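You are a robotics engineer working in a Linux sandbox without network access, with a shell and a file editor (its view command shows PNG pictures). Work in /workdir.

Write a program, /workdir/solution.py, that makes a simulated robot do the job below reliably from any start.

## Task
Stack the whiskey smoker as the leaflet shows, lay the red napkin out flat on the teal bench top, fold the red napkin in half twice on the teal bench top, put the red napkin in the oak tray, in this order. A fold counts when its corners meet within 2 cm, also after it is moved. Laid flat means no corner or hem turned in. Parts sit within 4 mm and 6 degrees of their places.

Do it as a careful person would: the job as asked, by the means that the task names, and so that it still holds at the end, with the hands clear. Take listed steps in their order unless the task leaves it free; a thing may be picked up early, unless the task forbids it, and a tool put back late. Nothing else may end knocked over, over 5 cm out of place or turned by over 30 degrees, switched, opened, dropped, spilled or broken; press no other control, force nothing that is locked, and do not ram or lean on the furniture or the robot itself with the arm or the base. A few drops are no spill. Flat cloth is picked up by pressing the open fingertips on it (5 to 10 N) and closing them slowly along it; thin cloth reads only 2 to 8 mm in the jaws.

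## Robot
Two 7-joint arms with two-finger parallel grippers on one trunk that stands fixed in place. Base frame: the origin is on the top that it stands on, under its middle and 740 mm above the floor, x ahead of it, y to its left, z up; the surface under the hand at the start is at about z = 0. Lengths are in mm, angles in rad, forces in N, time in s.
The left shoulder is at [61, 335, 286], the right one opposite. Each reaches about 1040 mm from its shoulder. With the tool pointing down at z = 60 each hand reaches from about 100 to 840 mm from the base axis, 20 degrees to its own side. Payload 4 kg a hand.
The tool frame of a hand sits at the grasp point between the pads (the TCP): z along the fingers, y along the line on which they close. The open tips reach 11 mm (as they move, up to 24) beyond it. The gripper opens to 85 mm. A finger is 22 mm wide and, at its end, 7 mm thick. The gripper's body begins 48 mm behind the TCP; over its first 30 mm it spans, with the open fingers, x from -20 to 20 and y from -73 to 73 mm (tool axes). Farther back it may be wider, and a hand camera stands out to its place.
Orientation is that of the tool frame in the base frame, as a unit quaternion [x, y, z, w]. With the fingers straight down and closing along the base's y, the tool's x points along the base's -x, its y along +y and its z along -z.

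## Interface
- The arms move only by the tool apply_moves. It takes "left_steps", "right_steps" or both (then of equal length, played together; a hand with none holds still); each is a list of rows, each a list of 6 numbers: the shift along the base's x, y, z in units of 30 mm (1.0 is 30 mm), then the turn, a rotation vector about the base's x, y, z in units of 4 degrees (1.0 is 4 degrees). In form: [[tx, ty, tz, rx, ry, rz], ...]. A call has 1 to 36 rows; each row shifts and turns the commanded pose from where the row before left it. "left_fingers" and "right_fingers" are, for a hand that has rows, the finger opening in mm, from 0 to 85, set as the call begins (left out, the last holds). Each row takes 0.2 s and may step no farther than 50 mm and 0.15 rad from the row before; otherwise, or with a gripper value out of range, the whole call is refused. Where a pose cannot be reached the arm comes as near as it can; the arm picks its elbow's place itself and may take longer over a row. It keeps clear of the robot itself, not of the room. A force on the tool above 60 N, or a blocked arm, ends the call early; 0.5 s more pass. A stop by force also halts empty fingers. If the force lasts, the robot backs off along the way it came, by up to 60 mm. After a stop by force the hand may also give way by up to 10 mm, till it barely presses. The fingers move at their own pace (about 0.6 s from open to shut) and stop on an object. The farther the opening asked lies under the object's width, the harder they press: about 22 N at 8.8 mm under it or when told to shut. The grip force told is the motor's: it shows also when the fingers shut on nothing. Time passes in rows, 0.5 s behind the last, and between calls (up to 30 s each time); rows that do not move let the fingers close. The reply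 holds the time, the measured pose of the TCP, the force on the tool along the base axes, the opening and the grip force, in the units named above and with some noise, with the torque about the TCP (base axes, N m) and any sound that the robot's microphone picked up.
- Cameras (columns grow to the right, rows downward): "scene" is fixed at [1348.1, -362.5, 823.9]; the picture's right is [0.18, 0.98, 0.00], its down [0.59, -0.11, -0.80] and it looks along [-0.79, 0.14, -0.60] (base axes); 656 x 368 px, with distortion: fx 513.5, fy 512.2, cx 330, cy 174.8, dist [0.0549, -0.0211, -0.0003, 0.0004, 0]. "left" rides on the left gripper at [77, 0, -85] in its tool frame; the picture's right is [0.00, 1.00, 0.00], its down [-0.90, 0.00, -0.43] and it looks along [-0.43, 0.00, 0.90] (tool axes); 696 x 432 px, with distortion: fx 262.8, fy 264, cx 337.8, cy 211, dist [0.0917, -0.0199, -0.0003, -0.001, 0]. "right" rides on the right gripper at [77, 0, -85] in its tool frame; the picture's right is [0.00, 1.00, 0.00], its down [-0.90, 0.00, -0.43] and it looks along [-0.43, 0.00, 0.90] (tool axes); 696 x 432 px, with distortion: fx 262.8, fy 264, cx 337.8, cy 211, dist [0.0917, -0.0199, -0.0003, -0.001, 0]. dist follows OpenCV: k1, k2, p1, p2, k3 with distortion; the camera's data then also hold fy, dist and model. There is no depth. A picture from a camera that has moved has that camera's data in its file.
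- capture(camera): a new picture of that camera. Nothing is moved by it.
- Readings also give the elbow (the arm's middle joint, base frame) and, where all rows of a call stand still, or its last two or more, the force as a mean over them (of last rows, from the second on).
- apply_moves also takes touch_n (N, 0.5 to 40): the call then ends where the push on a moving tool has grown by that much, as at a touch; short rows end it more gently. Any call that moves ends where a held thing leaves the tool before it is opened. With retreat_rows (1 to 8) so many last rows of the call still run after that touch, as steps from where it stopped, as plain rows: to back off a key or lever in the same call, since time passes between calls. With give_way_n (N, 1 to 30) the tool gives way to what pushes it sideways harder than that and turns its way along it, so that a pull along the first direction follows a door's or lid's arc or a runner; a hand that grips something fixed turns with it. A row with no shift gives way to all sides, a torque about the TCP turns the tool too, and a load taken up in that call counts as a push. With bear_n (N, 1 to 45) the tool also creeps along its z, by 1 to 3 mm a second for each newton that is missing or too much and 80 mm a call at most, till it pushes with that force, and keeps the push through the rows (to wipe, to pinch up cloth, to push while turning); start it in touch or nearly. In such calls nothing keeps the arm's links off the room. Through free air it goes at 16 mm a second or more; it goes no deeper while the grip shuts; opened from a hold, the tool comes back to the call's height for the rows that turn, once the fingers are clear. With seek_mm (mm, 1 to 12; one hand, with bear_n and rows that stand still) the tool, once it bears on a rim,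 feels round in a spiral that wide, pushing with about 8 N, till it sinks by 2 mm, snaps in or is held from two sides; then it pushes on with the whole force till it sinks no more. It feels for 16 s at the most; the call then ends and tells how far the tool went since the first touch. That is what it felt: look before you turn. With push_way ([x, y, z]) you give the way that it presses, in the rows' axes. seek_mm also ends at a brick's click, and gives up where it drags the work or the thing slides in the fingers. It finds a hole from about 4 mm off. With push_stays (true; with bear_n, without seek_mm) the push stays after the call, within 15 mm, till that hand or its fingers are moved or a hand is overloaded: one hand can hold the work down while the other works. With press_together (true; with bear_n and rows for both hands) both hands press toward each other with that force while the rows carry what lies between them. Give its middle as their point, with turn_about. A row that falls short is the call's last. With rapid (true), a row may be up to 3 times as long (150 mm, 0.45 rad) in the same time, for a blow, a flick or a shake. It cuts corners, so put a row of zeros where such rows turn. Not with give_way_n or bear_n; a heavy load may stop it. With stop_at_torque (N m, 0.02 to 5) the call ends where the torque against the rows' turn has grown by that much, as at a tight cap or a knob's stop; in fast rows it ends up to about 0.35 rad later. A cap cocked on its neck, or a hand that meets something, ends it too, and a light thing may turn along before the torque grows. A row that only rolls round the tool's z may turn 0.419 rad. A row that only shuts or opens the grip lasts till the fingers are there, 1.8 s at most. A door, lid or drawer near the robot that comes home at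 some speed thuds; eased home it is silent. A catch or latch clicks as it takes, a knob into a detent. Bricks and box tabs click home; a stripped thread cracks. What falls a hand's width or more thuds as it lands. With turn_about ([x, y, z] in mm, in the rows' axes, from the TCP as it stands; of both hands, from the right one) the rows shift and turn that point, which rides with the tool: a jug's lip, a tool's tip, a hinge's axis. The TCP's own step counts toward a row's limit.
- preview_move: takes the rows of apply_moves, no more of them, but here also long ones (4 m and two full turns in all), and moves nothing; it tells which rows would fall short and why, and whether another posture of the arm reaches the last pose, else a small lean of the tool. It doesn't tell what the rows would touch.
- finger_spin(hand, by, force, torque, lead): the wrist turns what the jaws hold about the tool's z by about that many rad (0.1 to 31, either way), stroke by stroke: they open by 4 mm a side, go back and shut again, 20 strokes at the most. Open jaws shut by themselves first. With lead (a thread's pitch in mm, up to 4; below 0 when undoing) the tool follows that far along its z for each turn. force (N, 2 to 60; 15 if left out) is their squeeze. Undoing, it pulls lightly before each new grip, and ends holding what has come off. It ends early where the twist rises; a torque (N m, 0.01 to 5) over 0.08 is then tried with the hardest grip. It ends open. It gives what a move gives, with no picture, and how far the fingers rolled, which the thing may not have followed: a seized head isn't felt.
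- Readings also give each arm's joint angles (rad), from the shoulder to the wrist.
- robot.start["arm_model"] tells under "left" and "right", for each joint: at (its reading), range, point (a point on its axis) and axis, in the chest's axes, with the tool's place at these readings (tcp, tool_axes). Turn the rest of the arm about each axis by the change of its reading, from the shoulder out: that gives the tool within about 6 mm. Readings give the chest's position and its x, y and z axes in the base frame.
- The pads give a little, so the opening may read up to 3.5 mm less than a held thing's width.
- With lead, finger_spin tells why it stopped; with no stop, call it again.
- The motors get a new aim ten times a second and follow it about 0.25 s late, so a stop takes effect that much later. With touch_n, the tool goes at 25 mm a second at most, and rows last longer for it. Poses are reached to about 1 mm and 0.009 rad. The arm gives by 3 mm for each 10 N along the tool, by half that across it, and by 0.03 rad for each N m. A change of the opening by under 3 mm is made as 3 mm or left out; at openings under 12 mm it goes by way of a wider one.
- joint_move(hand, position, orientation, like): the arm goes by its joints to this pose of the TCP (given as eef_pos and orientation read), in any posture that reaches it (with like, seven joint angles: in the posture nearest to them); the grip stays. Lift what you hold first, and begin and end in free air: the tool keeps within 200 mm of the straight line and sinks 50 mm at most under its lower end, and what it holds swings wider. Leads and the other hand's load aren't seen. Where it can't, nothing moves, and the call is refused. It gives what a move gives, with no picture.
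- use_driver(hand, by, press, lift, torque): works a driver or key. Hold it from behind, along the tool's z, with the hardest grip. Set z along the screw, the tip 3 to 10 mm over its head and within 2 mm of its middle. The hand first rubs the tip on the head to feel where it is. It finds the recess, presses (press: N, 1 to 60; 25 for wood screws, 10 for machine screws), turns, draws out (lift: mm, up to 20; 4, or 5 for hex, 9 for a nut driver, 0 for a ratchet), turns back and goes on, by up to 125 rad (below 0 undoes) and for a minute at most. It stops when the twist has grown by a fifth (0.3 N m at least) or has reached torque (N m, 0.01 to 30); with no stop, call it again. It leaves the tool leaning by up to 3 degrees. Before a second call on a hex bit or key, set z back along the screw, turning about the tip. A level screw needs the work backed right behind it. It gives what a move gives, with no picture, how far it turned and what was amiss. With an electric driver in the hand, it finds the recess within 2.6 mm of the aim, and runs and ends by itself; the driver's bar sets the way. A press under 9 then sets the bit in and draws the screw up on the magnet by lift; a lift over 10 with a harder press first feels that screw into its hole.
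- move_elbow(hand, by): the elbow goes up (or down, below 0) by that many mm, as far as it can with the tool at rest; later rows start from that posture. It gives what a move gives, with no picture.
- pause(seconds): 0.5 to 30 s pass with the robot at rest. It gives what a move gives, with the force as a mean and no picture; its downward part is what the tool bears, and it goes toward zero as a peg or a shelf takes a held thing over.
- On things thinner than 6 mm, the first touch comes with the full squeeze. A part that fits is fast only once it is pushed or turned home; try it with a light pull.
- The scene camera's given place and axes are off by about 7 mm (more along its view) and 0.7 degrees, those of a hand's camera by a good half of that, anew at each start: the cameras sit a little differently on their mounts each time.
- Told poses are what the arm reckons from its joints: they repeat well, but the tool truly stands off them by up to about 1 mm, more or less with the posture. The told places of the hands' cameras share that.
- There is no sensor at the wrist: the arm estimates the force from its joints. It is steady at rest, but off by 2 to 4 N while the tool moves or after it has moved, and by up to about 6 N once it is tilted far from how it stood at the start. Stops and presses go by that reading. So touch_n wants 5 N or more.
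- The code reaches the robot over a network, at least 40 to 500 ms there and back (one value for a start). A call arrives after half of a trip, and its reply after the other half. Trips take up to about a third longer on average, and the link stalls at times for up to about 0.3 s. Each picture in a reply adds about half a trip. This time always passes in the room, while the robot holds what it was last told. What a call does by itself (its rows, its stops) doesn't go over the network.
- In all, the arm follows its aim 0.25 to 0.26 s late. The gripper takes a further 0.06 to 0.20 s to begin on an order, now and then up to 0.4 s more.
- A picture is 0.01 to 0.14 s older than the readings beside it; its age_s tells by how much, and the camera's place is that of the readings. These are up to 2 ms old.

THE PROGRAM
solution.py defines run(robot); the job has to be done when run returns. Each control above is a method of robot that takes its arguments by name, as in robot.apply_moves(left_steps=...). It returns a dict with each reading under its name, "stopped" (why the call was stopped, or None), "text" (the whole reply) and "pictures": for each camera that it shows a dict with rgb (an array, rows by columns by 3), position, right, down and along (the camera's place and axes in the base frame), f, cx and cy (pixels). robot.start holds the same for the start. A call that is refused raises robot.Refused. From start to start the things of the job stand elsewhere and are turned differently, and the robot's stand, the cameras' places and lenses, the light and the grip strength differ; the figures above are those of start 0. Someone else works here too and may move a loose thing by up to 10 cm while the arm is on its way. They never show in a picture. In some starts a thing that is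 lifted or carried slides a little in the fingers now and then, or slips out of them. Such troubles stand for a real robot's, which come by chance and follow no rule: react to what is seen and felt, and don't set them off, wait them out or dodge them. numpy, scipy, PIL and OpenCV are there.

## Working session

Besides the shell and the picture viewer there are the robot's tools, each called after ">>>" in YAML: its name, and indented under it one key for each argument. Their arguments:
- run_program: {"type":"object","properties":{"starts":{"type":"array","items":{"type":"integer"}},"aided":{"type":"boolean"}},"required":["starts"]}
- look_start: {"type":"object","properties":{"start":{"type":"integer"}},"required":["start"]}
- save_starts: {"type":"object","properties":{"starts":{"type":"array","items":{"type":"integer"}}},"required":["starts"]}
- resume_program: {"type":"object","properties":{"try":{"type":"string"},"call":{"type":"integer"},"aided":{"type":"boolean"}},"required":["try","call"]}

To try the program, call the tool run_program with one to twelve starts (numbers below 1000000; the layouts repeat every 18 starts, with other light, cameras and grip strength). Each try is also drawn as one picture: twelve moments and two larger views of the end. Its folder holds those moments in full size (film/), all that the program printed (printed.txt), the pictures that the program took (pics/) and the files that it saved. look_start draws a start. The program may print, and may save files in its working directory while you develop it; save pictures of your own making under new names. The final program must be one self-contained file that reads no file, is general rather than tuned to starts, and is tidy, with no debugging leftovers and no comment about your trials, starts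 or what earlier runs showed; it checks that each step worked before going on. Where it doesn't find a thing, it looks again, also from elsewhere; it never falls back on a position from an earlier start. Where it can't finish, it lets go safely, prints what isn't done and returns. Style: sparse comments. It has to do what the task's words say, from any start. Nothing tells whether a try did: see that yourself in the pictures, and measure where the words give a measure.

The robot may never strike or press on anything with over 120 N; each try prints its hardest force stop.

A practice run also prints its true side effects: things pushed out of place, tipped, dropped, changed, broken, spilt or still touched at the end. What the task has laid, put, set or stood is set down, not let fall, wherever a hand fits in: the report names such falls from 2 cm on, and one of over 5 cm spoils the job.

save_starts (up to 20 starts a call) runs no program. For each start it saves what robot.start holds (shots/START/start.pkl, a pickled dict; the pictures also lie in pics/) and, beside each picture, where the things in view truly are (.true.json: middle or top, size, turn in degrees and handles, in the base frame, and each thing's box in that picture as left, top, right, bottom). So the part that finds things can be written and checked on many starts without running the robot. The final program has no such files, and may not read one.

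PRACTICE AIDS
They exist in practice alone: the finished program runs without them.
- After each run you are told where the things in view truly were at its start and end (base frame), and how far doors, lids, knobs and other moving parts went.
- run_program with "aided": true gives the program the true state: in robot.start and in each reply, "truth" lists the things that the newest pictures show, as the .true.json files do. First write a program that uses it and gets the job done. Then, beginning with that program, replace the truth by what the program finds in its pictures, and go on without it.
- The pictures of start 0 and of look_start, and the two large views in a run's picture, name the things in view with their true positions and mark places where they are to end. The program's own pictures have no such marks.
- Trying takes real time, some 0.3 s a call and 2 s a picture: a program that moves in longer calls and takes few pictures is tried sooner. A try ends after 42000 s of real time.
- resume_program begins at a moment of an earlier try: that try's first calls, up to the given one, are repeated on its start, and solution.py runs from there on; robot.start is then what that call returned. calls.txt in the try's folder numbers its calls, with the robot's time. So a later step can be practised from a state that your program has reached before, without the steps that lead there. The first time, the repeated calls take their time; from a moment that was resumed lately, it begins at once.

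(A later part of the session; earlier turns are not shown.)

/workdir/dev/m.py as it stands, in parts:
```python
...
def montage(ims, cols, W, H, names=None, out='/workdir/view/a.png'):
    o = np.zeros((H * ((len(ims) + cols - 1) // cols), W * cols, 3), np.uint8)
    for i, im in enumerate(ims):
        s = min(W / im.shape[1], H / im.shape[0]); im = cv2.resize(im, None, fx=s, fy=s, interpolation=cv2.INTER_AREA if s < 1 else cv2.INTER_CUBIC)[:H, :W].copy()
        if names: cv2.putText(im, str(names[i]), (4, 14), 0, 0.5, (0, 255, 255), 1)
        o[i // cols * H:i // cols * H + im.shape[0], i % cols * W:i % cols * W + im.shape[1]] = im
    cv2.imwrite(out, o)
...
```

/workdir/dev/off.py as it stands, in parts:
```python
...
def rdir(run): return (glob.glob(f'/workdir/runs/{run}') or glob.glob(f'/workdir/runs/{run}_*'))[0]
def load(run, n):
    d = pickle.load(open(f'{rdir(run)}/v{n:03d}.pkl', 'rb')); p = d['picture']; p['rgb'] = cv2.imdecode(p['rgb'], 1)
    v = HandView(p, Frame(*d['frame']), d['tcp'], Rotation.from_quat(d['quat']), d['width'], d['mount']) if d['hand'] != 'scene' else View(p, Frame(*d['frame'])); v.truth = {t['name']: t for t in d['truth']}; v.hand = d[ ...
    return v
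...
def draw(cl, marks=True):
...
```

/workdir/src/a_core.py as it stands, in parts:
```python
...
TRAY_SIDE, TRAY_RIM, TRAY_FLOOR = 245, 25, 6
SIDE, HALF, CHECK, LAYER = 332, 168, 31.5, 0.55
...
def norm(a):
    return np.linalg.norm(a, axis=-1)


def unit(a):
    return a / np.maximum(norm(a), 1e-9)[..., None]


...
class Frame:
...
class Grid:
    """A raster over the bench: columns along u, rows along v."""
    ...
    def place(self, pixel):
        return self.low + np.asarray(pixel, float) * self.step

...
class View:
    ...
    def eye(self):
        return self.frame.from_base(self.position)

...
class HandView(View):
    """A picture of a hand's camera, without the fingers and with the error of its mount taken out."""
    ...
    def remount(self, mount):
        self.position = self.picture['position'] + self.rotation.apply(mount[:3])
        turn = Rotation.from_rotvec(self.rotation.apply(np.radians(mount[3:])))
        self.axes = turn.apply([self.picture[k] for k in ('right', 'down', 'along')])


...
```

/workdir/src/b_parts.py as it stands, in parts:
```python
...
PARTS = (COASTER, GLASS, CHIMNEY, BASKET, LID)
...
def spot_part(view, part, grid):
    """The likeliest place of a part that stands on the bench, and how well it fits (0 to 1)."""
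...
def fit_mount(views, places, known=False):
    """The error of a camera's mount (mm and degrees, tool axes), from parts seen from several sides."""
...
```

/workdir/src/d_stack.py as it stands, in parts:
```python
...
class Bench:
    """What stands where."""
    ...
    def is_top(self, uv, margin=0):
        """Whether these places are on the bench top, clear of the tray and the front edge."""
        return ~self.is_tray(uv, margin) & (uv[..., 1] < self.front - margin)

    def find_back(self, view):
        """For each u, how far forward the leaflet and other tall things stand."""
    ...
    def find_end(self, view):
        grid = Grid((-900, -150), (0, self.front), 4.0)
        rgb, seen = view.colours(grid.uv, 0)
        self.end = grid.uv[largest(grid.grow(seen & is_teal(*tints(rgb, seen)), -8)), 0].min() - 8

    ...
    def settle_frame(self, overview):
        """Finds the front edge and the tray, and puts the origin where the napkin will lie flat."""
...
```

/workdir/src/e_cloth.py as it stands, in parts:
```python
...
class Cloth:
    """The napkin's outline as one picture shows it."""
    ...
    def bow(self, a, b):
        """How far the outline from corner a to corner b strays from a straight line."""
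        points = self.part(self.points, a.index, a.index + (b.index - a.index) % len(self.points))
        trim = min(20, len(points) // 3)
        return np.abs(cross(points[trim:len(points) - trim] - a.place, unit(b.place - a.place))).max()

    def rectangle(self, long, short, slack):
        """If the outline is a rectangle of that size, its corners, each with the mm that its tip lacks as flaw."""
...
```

```bash
cd /workdir; cp -r src dev/src_058; cmp solution.py runs/058_start148/solution.py && echo same; ls runs/058_start148/pics/*.png | wc -l; ls runs/058_start148/pics/*.png | xargs -n1 basename | tr '\n' ' '; echo; ls runs/058_start152/pics/*.png | xargs -n1 basename | tr '\n' ' '; cat runs/058_start152/pics/$(ls runs/058_start152/pics | grep right.json | tail -1); cat dev/m.py
```

```text
same
118
000_left.png 000_right.png 000_scene.png 006_right.png 008_right.png 010_right.png 013_right.png 016_right.png 018_right.png 021_right.png 023_right.png 027_left.png 029_left.png 032_left.png 034_left.png 037_left.png 039_right.png 042_right.png 054_right.png 063_right.png 065_right.png 067_right.png 080_right.png 082_right.png 084_right.png 097_right.png 100_right.png 102_right.png 115_right.png 120_right.png 122_left.png 128_right.png 146_right.png 148_left.png 154_right.png 161_right.png 169_right.png 187_right.png 195_right.png 212_left.png 231_left.png 233_left.png 245_left.png 249_right.png 252_right.png 255_left.png 268_right.png 270_left.png 275_right.png 288_right.png 291_left.png 298_left.png 303_right.png 317_right.png 319_left.png 325_right.png 339_right.png 341_right.png 343_left.png 350_left.png 355_right.png 371_right.png 373_left.png 378_right.png 395_right.png 398_left.png 403_right.png 415_right.png 418_right.png 430_right.png 432_left.png 437_right.png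 445_right.png 458_right.png 460_left.png 465_right.png 480_right.png 482_left.png 488_right.png 501_right.png 503_left.png 508_right.png 524_right.png 526_right.png 528_left.png 533_right.png 547_right.png 549_left.png 554_right.png 570_right.png 572_left.png 577_right.png 594_right.png 596_left.png 601_right.png 618_right.png 620_left.png 627_left.png 632_right.png 644_right.png 647_right.png 661_right.png 663_left.png 668_right.png 682_right.png 684_left.png 689_right.png 704_right.png 706_left.png 711_right.png 729_right.png 732_left.png 744_right.png 747_left.png 752_right.png 764_right.png 766_left.png 771_right.png 
000_left.png 000_right.png 000_scene.png 006_right.png 008_right.png 010_right.png 013_right.png 015_right.png 017_right.png 020_right.png 022_right.png 026_left.png 028_left.png 031_left.png 033_left.png 036_left.png 038_right.png 040_right.png 054_right.png 063_right.png 065_right.png 067_right.png 080_right.png 082_right.png 084_right.png 096_right.png 099_right.png 101_right.png 114_right.png 119_right.png 121_left.png 127_right.png 145_right.png 147_left.png 153_right.png 167_right.png 170_right.png 172_left.png 177_right.png 198_right.png 200_left.png 206_right.png 223_right.png 226_left.png 231_right.png 248_right.png 251_left.png 256_right.png 272_right.png 274_left.png 280_right.png 287_right.png 294_right.png 312_right.png 322_right.png 325_left.png 330_right.png 348_right.png 350_left.png 355_right.png 363_right.png 380_right.png 382_right.png 384_left.png 389_right.png 405_right.png 407_left.png 412_right.png 429_right.png 440_right.png 442_left.png 447_right.png 465_right.png 467_left.png 472_right.png 489_right.png 491_left.png 495_right.png 497_left.png 502_right.png 504_left.png 508_right.png 510_left.png 514_right.png 516_left.png 521_right.png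 524_left.png 528_right.png 530_left.png 534_right.png 536_left.png 540_right.png 543_left.png {"position": [420.0, -52.5, 525.3], "right": [0.7079, -0.7063, -0.0045], "down": [-0.6794, -0.6825, 0.2697], "along": [-0.1935, -0.1879, -0.9629], "f": 262.8, "cx": 337.8, "cy": 211.0, "fy": 264.0, "dist": [0.0917, -0.0199, -0.0003, -0.001, 0], "model": "radial", "age_s": 0.115}"""montage: m.py cols scale run/name[:crop] ..."""
import sys, pickle, numpy as np, cv2, glob, os
def load(spec):
    run, n = spec.split('/')
    d = (glob.glob(f'/workdir/runs/{run}') or glob.glob(f'/workdir/runs/{run}_*'))[0] if run != 'view' else '/workdir/view'
    for ext in ('.png', '.jpg'):
        if os.path.exists(f'{d}/{n}{ext}'): return cv2.imread(f'{d}/{n}{ext}')
    if os.path.exists(f'{d}/{n}.pkl'):
        p = pickle.load(open(f'{d}/{n}.pkl', 'rb'))
        if 'picture' in p: return cv2.imdecode(p['picture']['rgb'], 1)[:, :, ::-1].copy()
        return (list(p['pictures'].values())[0] if 'pictures' in p else p)['rgb'][:, :, ::-1].copy()
    return cv2.imread(sorted(glob.glob(f'{d}/pics/{n}*.png') + glob.glob(f'{d}/{n}*.png') + glob.glob(f'{d}/{n}*.jpg'))[0])
def montage(ims, cols, W, H, names=None, out='/workdir/view/a.png'):
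    o = np.zeros((H * ((len(ims) + cols - 1) // cols), W * cols, 3), np.uint8)
    for i, im in enumerate(ims):
        s = min(W / im.shape[1], H / im.shape[0]); im = cv2.resize(im, None, fx=s, fy=s, interpolation=cv2.INTER_AREA if s < 1 else cv2.INTER_CUBIC)[:H, :W].copy()
        if names: cv2.putText(im, str(names[i]), (4, 14), 0, 0.5, (0, 255, 255), 1)
        o[i // cols * H:i // cols * H + im.shape[0], i % cols * W:i % cols * W + im.shape[1]] = im
    cv2.imwrite(out, o)
if __name__ == '__main__':
    cols = int(sys.argv[1]); W, H = map(int, sys.argv[2].split('x')); ims = []
    for n in sys.argv[3:]:
        crop = None
        if ':' in n: n, crop = n.split(':'); crop = list(map(int, crop.split(',')))
        im = load(n); ims.append(im[crop[1]:crop[3], crop[0]:crop[2]] if crop else im)
    montage(ims, cols, W, H, [n.split(':')[0].replace('_start', 's') for n in sys.argv[3:]])
```

View /workdir/runs/058_start152/film.png

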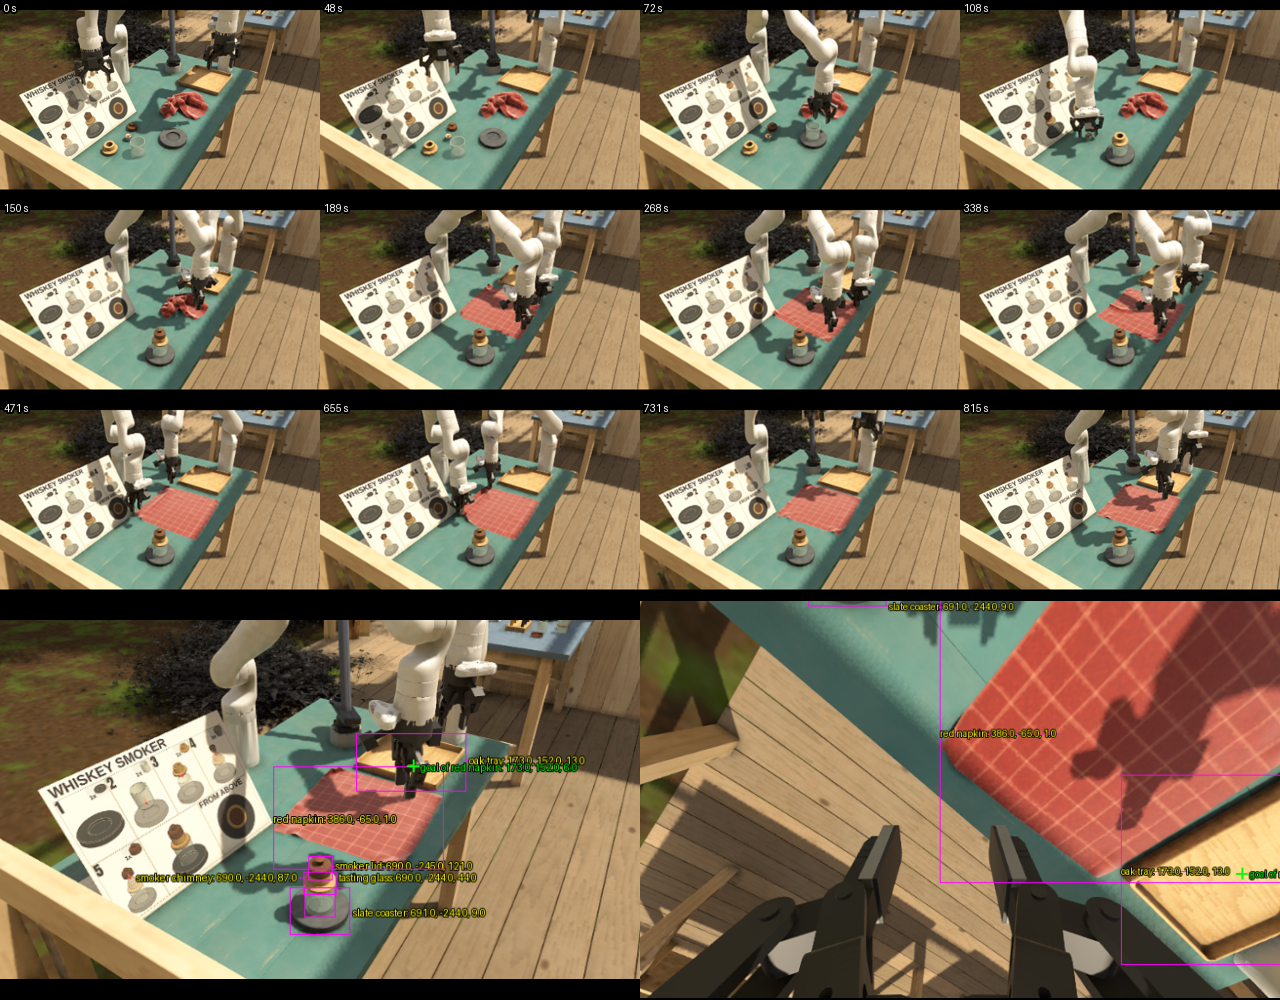

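```bash
cd /workdir/dev; cat > un.py <<'E'
"""unaided runs: rebuild views from pics/"""
from off import *
import json,os
CAM=np.array([[0,1,0],[-0.9,0,-0.43],[-0.43,0,0.9]]); CAM=unit(CAM)
def pic(path,frame,mount,width=85):
    p=json.load(open(path[:-4]+'.json')); p['rgb']=cv2.imread(path)[...,::-1].copy()
    A=np.array([p[k] for k in ('right','down','along')]); R=Rotation.from_matrix(A.T@CAM)
    v=HandView(p,frame,p['position']-R.apply([77,0,-85]),R,width,mount); v.name=os.path.basename(path)[:-4]; return v
def setup(run):
    d=rdir(run); R=sorted(glob.glob(d+'/pics/*_right.png'))[1:]; L=sorted(glob.glob(d+'/pics/*_left.png'))[1:]
    f=Frame(); z=np.zeros(6); grid=Grid((-750,150),(250,950),2.0)
    R0=[r for r in R if r<L[0]]; sv=[pic(r,f,z) for r in R0[:-6]]; places={}; best={}
    for v in sv:
        for p in PARTS:
            pl,sc=spot_part(v,p,grid)
            if sc>best.get(p,0.55): places[p],best[p]=pl,sc
    mr,places,e=fit_mount([sv[0]]+[pic(r,f,z) for r in R0[-6:]],places)
    ml,_,e2=fit_mount([pic(l,f,z) for l in L[:4]],places,True)
    class A: pass
    a=A(); a.frame=f; a.travel=lambda *x,**k:None; a.look=lambda h: pic(L[4],f,ml); a.mount={'left':ml,'right':mr}
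    b=Bench(a); b.places=places; sv[0].remount(mr); sv[1].remount(mr); b.settle_frame(sv[0]); sv[1].frame=a.frame; b.find_back(sv[1]); b.find_end(sv[1])
    return a,b,R,L
if __name__=='__main__':
    run=sys.argv[1]; a,b,R,L=setup(run); ims=[];names=[]
    print(a.frame.origin,a.frame.yaw,b.front,b.tray.round().tolist(),a.mount['right'].round(1),'back',np.interp([-250,-200,-150,-100],*b.back))
    for r in R:
        v=pic(r,a.frame,a.mount['right'])
        if v.eye[2]<490 or r<L[4]: continue
        c=Cloth(v); k=c.rectangle(SIDE,SIDE,13); k2=c.rectangle(SIDE,SIDE,60)
        s=''
        if k2:
            sides=list(zip(k2,k2[1:]+k2[:1])); pl=np.array([x.place for x in k2])
            s='%s len %s bow %s flaw %s top %s'%(pl.round().astype(int).tolist(),[round(norm(x.place-y.place)) for x,y in sides],[round(c.bow(x,y)) for x,y in sides],[round(x.flaw) for x in k2],b.is_top(pl,2).all())
        print(v.name[:3],'%.2f'%(c.area/SIDE**2),int(c.whole),bool(k),s)
        ims.append(draw(c)[70:530,70:530]); names.append(v.name[:3])
    montage(ims,6,260,260,names)
E
python3 un.py 058_start152
```

```text
[419.33352009 -54.24312312   0.        ] 45.03387049964669 190.0 [[196.0, -150.0], [441.0, -150.0], [441.0, 94.0], [196.0, 94.0]] [-3.5  3.6  3.3  0.2  0.1 -0.1] back [-198. -196. -192. -282.]
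119 0.32 1 False 
145 0.99 1 True [[153, -186], [164, 140], [-162, 151], [-169, -180]] len [326, 326, 331, 322] bow [5, 4, 3, 9] flaw [5, 1, 2, 25] top True
167 0.76 0 False 
170 0.76 1 False 
198 0.99 1 True [[154, -188], [126, 143], [-206, 119], [-170, -201]] len [332, 333, 323, 325] bow [3, 6, 6, 9] flaw [26, 1, 7, 1] top True
223 1.00 1 True [[145, -207], [164, 125], [-171, 139], [-176, -196]] len [332, 335, 336, 322] bow [5, 4, 6, 7] flaw [3, 13, 2, 26] top True
248 0.99 1 False [[140, -174], [142, 163], [-193, 163], [-173, -173]] len [337, 336, 337, 313] bow [2, 4, 3, 9] flaw [9, 4, 13, 4] top True
272 1.00 1 True [[143, -210], [162, 123], [-173, 138], [-182, -194]] len [333, 336, 332, 325] bow [1, 5, 4, 7] flaw [8, 7, 2, 29] top True
312 1.00 1 True [[148, -183], [144, 149], [-186, 142], [-178, -194]] len [331, 330, 335, 327] bow [4, 4, 3, 3] flaw [13, 6, 12, 5] top True
322 1.00 1 True [[148, -183], [144, 149], [-187, 141], [-178, -193]] len [332, 331, 335, 326] bow [4, 4, 3, 3] flaw [7, 6, 12, 4] top True
348 1.00 1 True [[142, -204], [159, 126], [-175, 142], [-179, -196]] len [331, 335, 338, 321] bow [5, 3, 5, 8] flaw [10, 7, 2, 24] top True
380 0.98 0 False 
382 0.98 1 False [[-181, -207], [149, -177], [111, 158], [-221, 106]] len [332, 337, 336, 316] bow [3, 3, 4, 16] flaw [5, 13, 6, 14] top True
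405 1.00 1 True [[143, -194], [148, 140], [-189, 136], [-178, -198]] len [334, 338, 334, 321] bow [2, 5, 6, 4] flaw [7, 8, 4, 27] top True
429 1.01 1 True [[148, -181], [162, 154], [-174, 161], [-175, -171]] len [335, 336, 333, 323] bow [3, 4, 3, 2] flaw [13, 4, 11, 5] top True
440 1.01 1 True [[148, -180], [162, 154], [-175, 161], [-174, -171]] len [335, 337, 331, 323] bow [3, 4, 3, 2] flaw [6, 4, 11, 4] top True
465 1.00 1 False [[135, -204], [158, 125], [-178, 137], [-174, -196]] len [329, 336, 333, 309] bow [7, 5, 8, 4] flaw [4, 5, 4, 19] top True
489 0.99 1 True [[168, -203], [193, 121], [-137, 148], [-167, -180]] len [325, 331, 330, 336] bow [7, 2, 6, 6] flaw [22, 5, 13, 5] top True
495 0.99 1 True [[169, -200], [192, 121], [-136, 148], [-167, -180]] len [322, 330, 330, 337] bow [6, 3, 6, 8] flaw [21, 4, 12, 5] top True
502 0.99 1 True [[169, -201], [192, 120], [-136, 148], [-167, -180]] len [322, 330, 329, 337] bow [6, 2, 6, 7] flaw [22, 4, 12, 5] top True
508 0.99 1 True [[170, -200], [193, 121], [-137, 148], [-167, -180]] len [322, 331, 329, 338] bow [6, 3, 6, 8] flaw [22, 5, 12, 5] top True
514 0.99 1 True [[169, -202], [193, 121], [-136, 148], [-167, -180]] len [324, 330, 329, 337] bow [6, 2, 6, 7] flaw [23, 5, 12, 5] top True
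521 0.99 1 True [[169, -201], [193, 121], [-136, 148], [-167, -180]] len [323, 330, 330, 337] bow [6, 2, 6, 7] flaw [22, 4, 12, 5] top True
528 0.99 1 True [[170, -201], [193, 121], [-137, 148], [-167, -180]] len [322, 330, 329, 337] bow [6, 2, 6, 8] flaw [22, 4, 12, 5] top True
534 0.99 1 True [[170, -200], [193, 121], [-137, 148], [-167, -179]] len [322, 331, 329, 337] bow [6, 2, 6, 9] flaw [22, 5, 12, 4] top True
540 0.99 1 True [[169, -201], [193, 121], [-136, 148], [-167, -180]] len [323, 330, 329, 337] bow [7, 2, 6, 7] flaw [23, 5, 12, 5] top True
```

View /workdir/view/a.png

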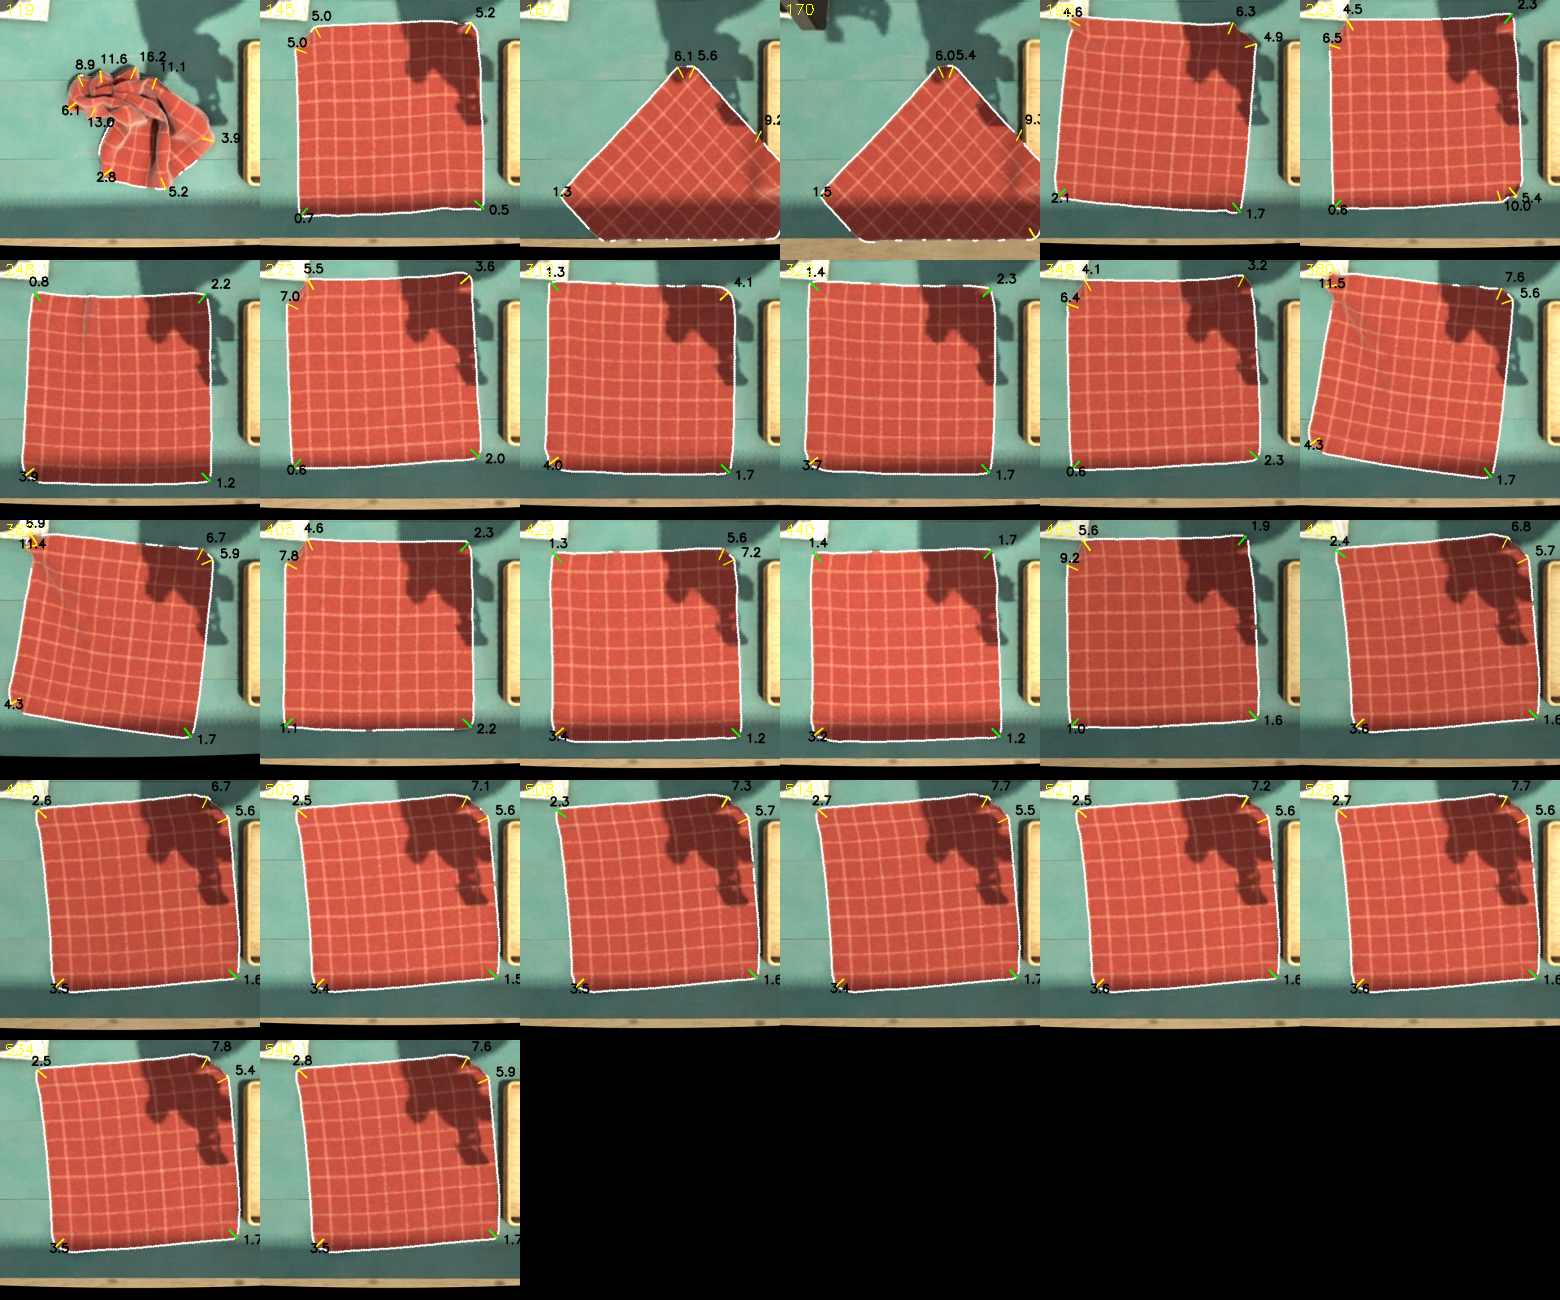

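```bash
cd /workdir/dev; sed -i 's/montage(ims,6,260,260,names)/montage(ims,7,200,200,names)/' un.py; python3 un.py 058_start148 | sed 's/ top True//; s/, /,/g'
```

```text
[422.12206654 -55.31414922   0.        ] 44.84960139490108 190.0 [[196.0,-150.0],[441.0,-154.0],[445.0,91.0],[200.0,95.0]] [-5.7 -2.1  3.5 -0.6  0.1 -0.3] back [-192. -194. -198. -248.]
120 0.32 1 False 
146 0.99 1 False [[135,-202],[169,129],[-158,152],[-176,-179]] len [333,328,331,312] bow [15,3,3,5] flaw [6,1,2,21]
187 1.00 1 True [[150,-173],[129,158],[-202,134],[-177,-198]] len [331,332,333,328] bow [3,6,3,6] flaw [11,1,7,10]
195 1.00 1 True [[149,-172],[128,158],[-203,134],[-177,-197]] len [330,332,333,327] bow [3,7,3,5] flaw [4,1,7,10]
249 0.08 0 False 
252 0.08 0 False 
268 0.23 1 False 
288 0.25 1 False 
317 0.49 1 False 
339 0.74 0 False 
341 0.74 1 False 
371 0.82 1 False 
395 0.83 1 False 
415 0.16 1 False 
430 0.18 1 False 
458 0.25 1 False 
480 0.45 1 False 
501 0.47 1 False 
524 0.61 0 False 
526 0.61 1 False 
547 0.49 0 False 
570 0.53 1 False 
594 0.43 1 False 
618 0.52 1 False 
644 0.54 1 False 
661 0.30 1 False 
682 0.64 1 False 
704 0.89 1 False 
729 0.84 1 False 
744 0.36 1 False 
764 0.52 1 False 
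```

View /workdir/view/a.png

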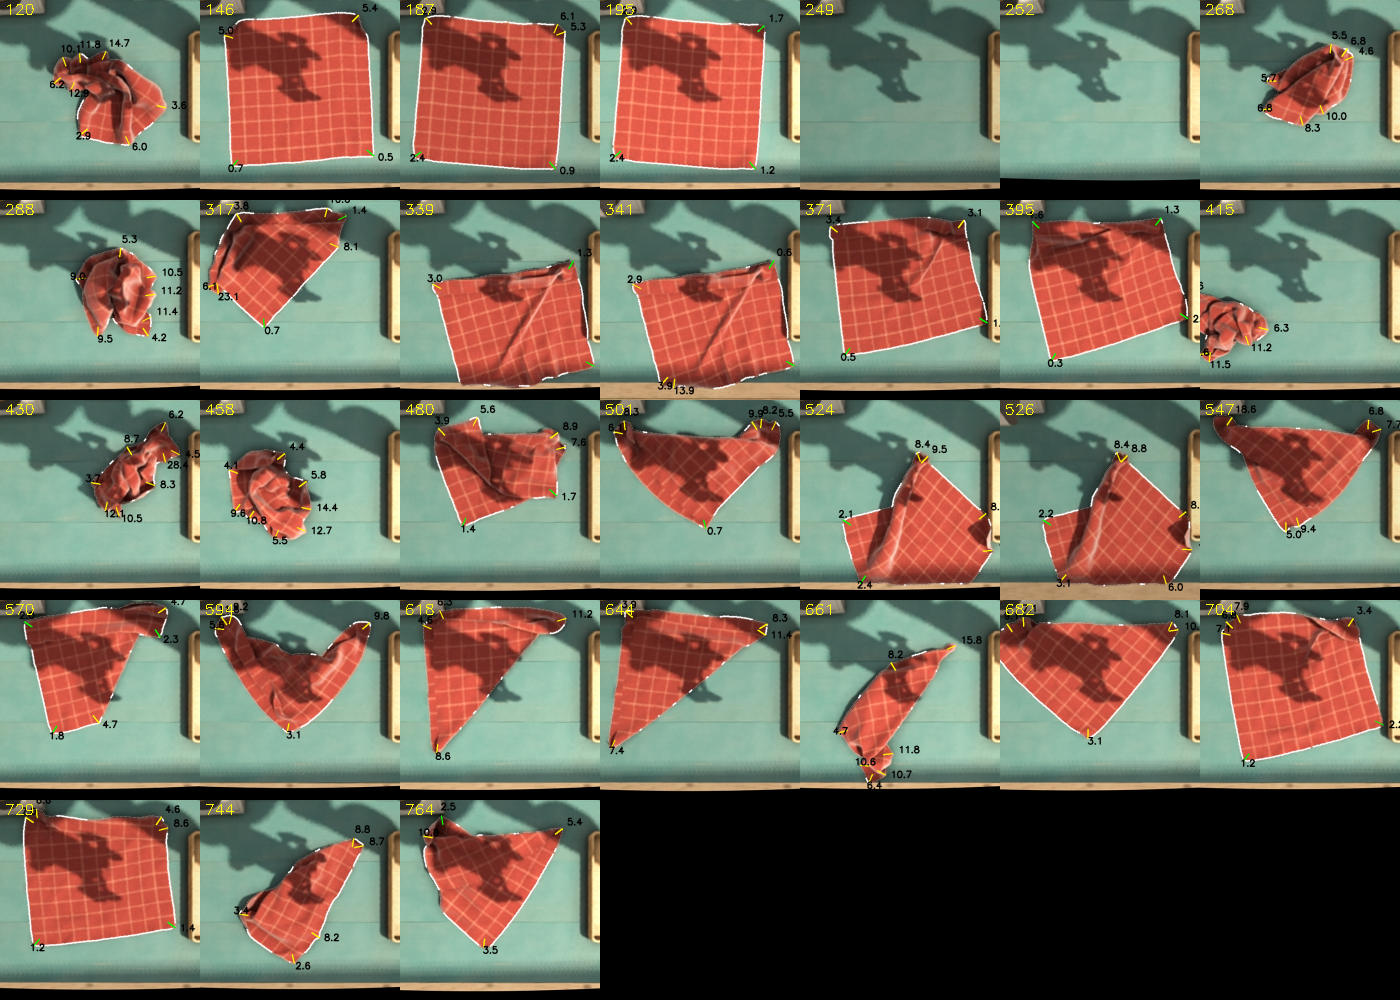

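```bash
cd /workdir/dev; cat > t41.py <<'E'
from un import *
ims=[];names=[]
a,b,R,L=setup('058_start148'); d=rdir('058_start148')+'/pics/'
for n,length in (('212',SIDE),('233',HALF)):
    v=pic(d+n+'_left.png',a.frame,a.mount['left']); centre=12+(SIDE-length)/2
    c=Cloth(v,(centre,b.front-110),270,3); k=c.rectangle(length,HALF,20); print(n,k and [(x.place.round().tolist(),round(x.flaw)) for x in k])
    ims.append(bgr(c.rgb)[100:500,100:500] if length==SIDE else bgr(c.rgb)[200:480,160:440]); names.append(n)
v=pic(d+'245_left.png',a.frame,a.mount['left']); c=Cloth(v,b.tray.mean(0),200,TRAY_FLOOR+4); k=c.rectangle(HALF-3,HALF-3,60)
sides=list(zip(k,k[1:]+k[:1])); print([(x.place.round().tolist(),round(x.flaw,1)) for x in k],[round(norm(x.place-y.place)) for x,y in sides],[round(c.bow(x,y)) for x,y in sides])
ims.append(draw(c)[100:500,100:500]); names.append('245')
c=Cloth(pic(d+'195_right.png',a.frame,a.mount['right']),(-150,-170),70); ims.append(bgr(c.rgb)); names.append('195')
a,b,R,L=setup('058_start152'); d=rdir('058_start152')+'/pics/'
for n,at in (('145',(-150,-170)),('198',(135,-170)),('223',(-150,-170)),('322',(-170,130))):
    c=Cloth(pic(d+n+'_right.png',a.frame,a.mount['right']),at,70); ims.append(bgr(c.rgb)); names.append(n)
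montage(ims,4,300,300,names)
E
python3 t41.py; grep -n "" ../runs/058_start152/calls.txt | sed -n '108,132p' | cut -d: -f2 | tr '\n' ';'
```

```text
212 [([188.0, 30.0], 8), ([184.0, 195.0], 5), ([-155.0, 198.0], 7), ([-150.0, 41.0], 9)]
233 [([198.0, 31.0], 15), ([195.0, 199.0], 9), ([23.0, 200.0], 2), ([24.0, 24.0], 4)]
[([411.0, -114.0], np.float64(5.7)), ([415.0, 43.0], np.float64(0.9)), ([243.0, 54.0], np.float64(4.0)), ([245.0, -115.0], np.float64(14.0))] [156, 173, 169, 166] [5, 2, 3, 3]
108 156.5 s apply_moves;109 157.5 s apply_moves;110 160.9 s apply_moves;111 163.5 s apply_moves;112 169.5 s apply_moves;113 170.6 s apply_moves;114 171.8 s apply_moves;115 173.0 s apply_moves;116 174.2 s apply_moves;117 176.7 s apply_moves;118 177.6 s move_elbow;119 178.5 s move_elbow;120 178.5 s capture;121 184.3 s apply_moves;122 184.3 s capture;123 185.9 s apply_moves;124 186.8 s apply_moves;125 188.5 s apply_moves;126 189.7 s apply_moves;127 189.8 s capture;128 191.2 s apply_moves;129 192.1 s apply_moves;130 193.3 s apply_moves;131 194.3 s apply_moves;132 197.6 s apply_moves;
```

View /workdir/view/a.png

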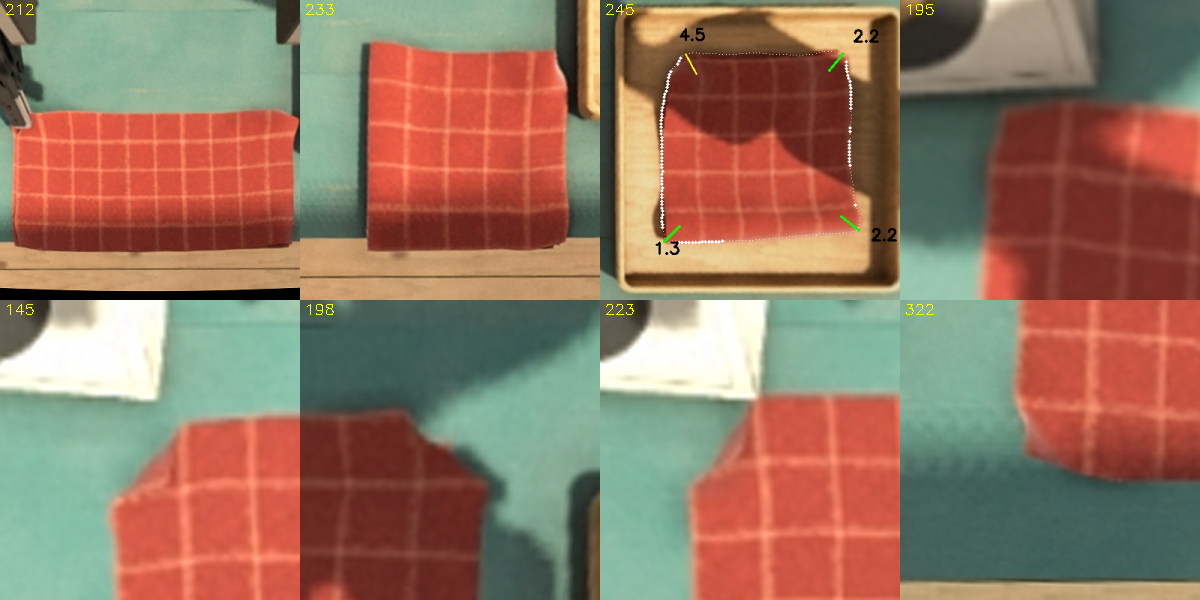

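```bash
cd /workdir/runs; for d in 058_*; do echo -n "$d $(stat -c %y $d/printed.txt | cut -c12-16) $(stat -c %y $d/film.png | cut -c12-16); "; done; echo; python3 - <<'E'
import glob,re,ast
for f in sorted(glob.glob('/workdir/runs/0[45][0-9]_*/log.txt')):
    out=[]
    for l in open(f):
        m=re.match(r'box \[332, 332, 13\] (.*)',l) or re.match(r'box \[332.0, 332.0, 13.0\] (.*)',l)
        if m:
            k=ast.literal_eval(m.group(1)); out.append('-' if not k else str(max(x[1] for x in k)))
        elif l.startswith('> smooth'): out.append('s')
        elif l.startswith('FLAT'): out.append('F')
    if out and any(x.isdigit() and int(x)>13 for x in out): print(f.split('/')[-2][:3]+'/'+f.split('/')[-2][9:],' '.join(out)[:70],end=' | ')
E
grep -n "capture" 058_start152/calls.txt | sed -n '26,34p' | tr '\n' ';'; cat ../dev/x21.py | head -30
```

```text
058_start142 06:04 00:00; 058_start143 06:09 00:00; 058_start144 06:06 00:00; 058_start145 06:04 00:00; 058_start146 06:03 00:00; 058_start147 06:08 00:00; 058_start148 07:59 00:00; 058_start149 06:07 00:00; 058_start150 06:10 00:00; 058_start151 06:10 00:00; 058_start152 06:41 00:00; 058_start153 06:06 00:00; 
040/0 - - - 22 s s 7 F | 040/10 - 26 s 26 12 s 7 F 7 F | 040/11 - - - 19 s 9 F | 040/2 - 24 s 25 - 16 s 17 12 s 9 F | 040/4 - 27 s 27 - 23 s 23 14 s 9 F 11 s 10 F - | 040/7 - 25 s 7 F - 11 s 8 F - 23 s 18 12 s | 042/24 - - 17 s 9 F - - - - - - | 042/27 - - - - - 17 s 16 - 27 s 9 F - - - | 042/28 - - - - - - 19 s 6 F - 14 s 14 13 s s 10 F | 042/30 - - - - 18 s s 11 - 9 F - - - - | 042/32 - - - - 27 s 5 F - - - - - - | 043/25 - 26 s 7 F - - - 10 F - | 043/27 - 25 s 26 11 s 8 F - - - 9 10 F | 043/28 - 25 s 26 11 s 8 F - - - - - - - | 043/29 - 20 s 8 F - - - 10 F - - - | 043/31 - 16 s 16 12 s 6 F - - - - - - | 043/32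 - - 12 s 8 F - - - - - 17 s 6 F - - - - | 043/33 - 21 s 6 F - - - - - - - 7 F | 043/34 - 26 s 16 12 s 6 F - - - - - 13 s 6 F - - | 043/35 - 24 s 16 - 8 F - - - - - | 046/38 - 27 s 15 11 s 9 F | 046/39 - 26 s 17 12 s 6 F - - - - | 046/40 - 19 s 17 9 F - - | 046/41 - - - 17 s 16 13 s s s 9 F - - - | 046/43 - 21 s 5 F - - - - - - - - | 046/44 - 25 s 15 12 s 7 F - - - | 046/45 - 27 s 27 - 17 s 10 F | 046/47 - 25 s 15 15 s 8 F - - - - - | 046/48 - 25 s 15 10 F - - | 046/49 - 25 s 6 F - - - - - - 5 F | 047/55 - 20 - 13 s 10 F - - - 24 13 s 7 F - - | 047/58 - 25 11 s 7 F - - - - - - - | 047/59 - 23 - 16 s 8 F | 047/60 - 26 12 s 7 F - - - 11 s 6 F - | 047/61 - 23 26 24 - - - - - 11 s 6 F | 047/62 - 23 13 s 7 F - - - - - | 047/63 - 27 14 s 9 F - - - - - - - | 047/64 - 25 - - 14 s s 10 F | 050/66 - - - - 14 s 6 F | 050/69 - 24 11 s 7 F | 050/70 - 24 10 F | 050/72 - 25 14 s 8 F | 050/73 - 21 - 10 F - 20 15 s | 050/74 - 26 11 s 7 F | 050/76 - 20 10 F - | 050/77 - 24 - - - 12 s 8 F | 051/74 - 26 12 s 7 F | 051/75 - 22 14 s 8 F | 051/76 - 25 11 s 8 F | 051/78 - 22 - 8 F | 051/79 - 24 11 s 8 F | 051/80 - 26 12 s 7 F | 051/81 - 25 11 s 9 F | 051/82 - 23 - - | 051/83 - - - 19 11 s 10 F | 052/87 - 24 11 s 8 F | 052/89 - 24 11 s 8 F | 052/90 - - - - 16 s 7 F | 052/91 - 13 s 16 6 F | 052/92 - 24 12 s 8 F | 052/93 - 24 11 - - - 16 s 6 F | 052/95 - 25 13 s 8 F | 052/96 - 24 12 s 7 F | 052/97 - 15 s s 16 11 s 7 F - - - - - 6 F | 052/98 - 25 11 s 7 F - - - - - 16 s 16 13 s 13 19 s 9 F | 94:94 136.4 s capture;98:98 142.3 s capture;100:100 148.0 s capture;105:105 153.0 s capture;120:120 178.5 s capture;122:122 184.3 s capture;127:127 189.8 s capture;140:140 212.7 s capture;142:142 214.6 s capture;_rect = Cloth.rectangle
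def _r(s, *a):
    k = _rect(s, *a); log('box', a, k and [(np.round(c.place).tolist(), round(c.flaw)) for c in k]); return k
Cloth.rectangle = _r

def snap(arms, tag):
    p = arms.robot.capture(camera='scene')['pictures']['scene']; _n[0] += 1
    cv2.imwrite('scene%03d.png' % _n[0], p['rgb'][..., ::-1])
    for t in arms.robot.truth:
        if t['name'] == 'red napkin':
            c = arms.frame.from_base(t['own_corners']); log('RES', tag, np.round(c).astype(int).tolist(), 'top', t['top_z'], 'max %.0f' % cdist(c, c).max(), 's', _n[0])
            return cdist(c, c).max()

def after(cls, name):
    f = getattr(cls, name)
    def g(s, *a, **k):
        arms = getattr(s, 'arms', s)
        caller = sys._getframe(1).f_code.co_name
        if name == 'move' and caller == 'second_fold' and SPLIT:
            for a0, a1 in ((0, 3), (3, 6), (6, 9)):
                arms.glide({h: k[h][a0:a1] for h in HANDS}, 25); log('  J', np.round(arms.state['right_joint angles'], 1)); snap(arms, 'turn'); arms.look('left')
            k = dict(k, **{h: k[h][9:] for h in HANDS})
        r = f(s, *a, **k)
        if name == 'move' and caller not in ('first_fold', 'second_fold', 'stow'): return r
        snap(arms, caller if name == 'move' else name)
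        if caller == 'second_fold' and name in ('move', 'slip_off'): arms.look('right')
        if name == 'grip_hems' or name == 'move' and 'left' in k: arms.look('left')
        return r
    setattr(cls, name, g)
for n in ('grip_hems', 'drop_hems', 'slip_off'): after(Folder, n)
```

```bash
cd /workdir/runs; python3 - <<'E'
import glob,re,ast
for f in sorted(glob.glob('/workdir/runs/0[45][0-9]_*/log.txt')):
    last=None
    for l in open(f):
        m=re.match(r'RES .* max (\d+)',l)
        if m: last=m.group(1)
        m=re.match(r'box \[165(?:.0)?, 165(?:.0)?, 15(?:.0)?\] (.*)',l)
        if m:
            k=ast.literal_eval(m.group(1))
            fl=k and [x[1] for x in sorted(k,key=lambda x:sum(x[0]))]
            if not k or max(fl)>=10 or int(last or 0)>17: print(f.split('/')[-2][:3]+'/'+f.split('/')[-2][9:],fl,last,end=' | ')
E
cd ../dev; cat > t42.py <<'E'
from un import *
for s in (142,143,144,145,146,147,149,150,151,153):
    run='058_start%d'%s; a,b,R,L=setup(run)
    c=Cloth(pic(L[-1],a.frame,a.mount['left']),b.tray.mean(0),200,TRAY_FLOOR+4); k=c.rectangle(HALF-3,HALF-3,60)
    sides=list(zip(k,k[1:]+k[:1])); out=[]
    for r in R:
        v=pic(r,a.frame,a.mount['right'])
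        if v.eye[2]>490 and r>L[4]:
            q=Cloth(v).rectangle(SIDE,SIDE,13); out.append(q and round(max(x.flaw for x in q)))
    print(s,[round(x.flaw) for x in sorted(k,key=lambda x:x.place.sum())],[round(norm(x.place-y.place)) for x,y in sides],out,flush=True)
E
python3 t42.py
```

```text
052/90 [10, 3, 3, 2] 12 | 052/95 [5, 2, 4, 1] 18 | 052/97 None 15 | 052/98 None 11 | 142 [5, 2, 4, 0] [159, 170, 168, 169] [None, 26, 14, 8]
143 [4, 7, 4, 3] [159, 176, 169, 172] [None, None, 14, 8]
144 [4, 2, 4, 0] [155, 171, 168, 165] [None, 14, 14, 12, 8]
145 [3, 4, 5, 2] [160, 175, 167, 171] [None, None, 7]
146 [4, 7, 4, 2] [162, 173, 167, 169] [None, 26, 13, 8]
147 [1, 4, 2, 3] [157, 174, 151, 159] [None, None, 11, 7]
149 [4, 4, 4, 2] [159, 175, 168, 170] [None, 26, 10]
150 [5, 5, 4, 1] [161, 171, 168, 171] [None, 25, None, 16, 9]
151 [5, 5, 4, 2] [159, 176, 169, 167] [None, 24, 12, 7]
153 [6, 4, 1, 2] [159, 174, 168, 166] [None, 24, 12, 8]
```

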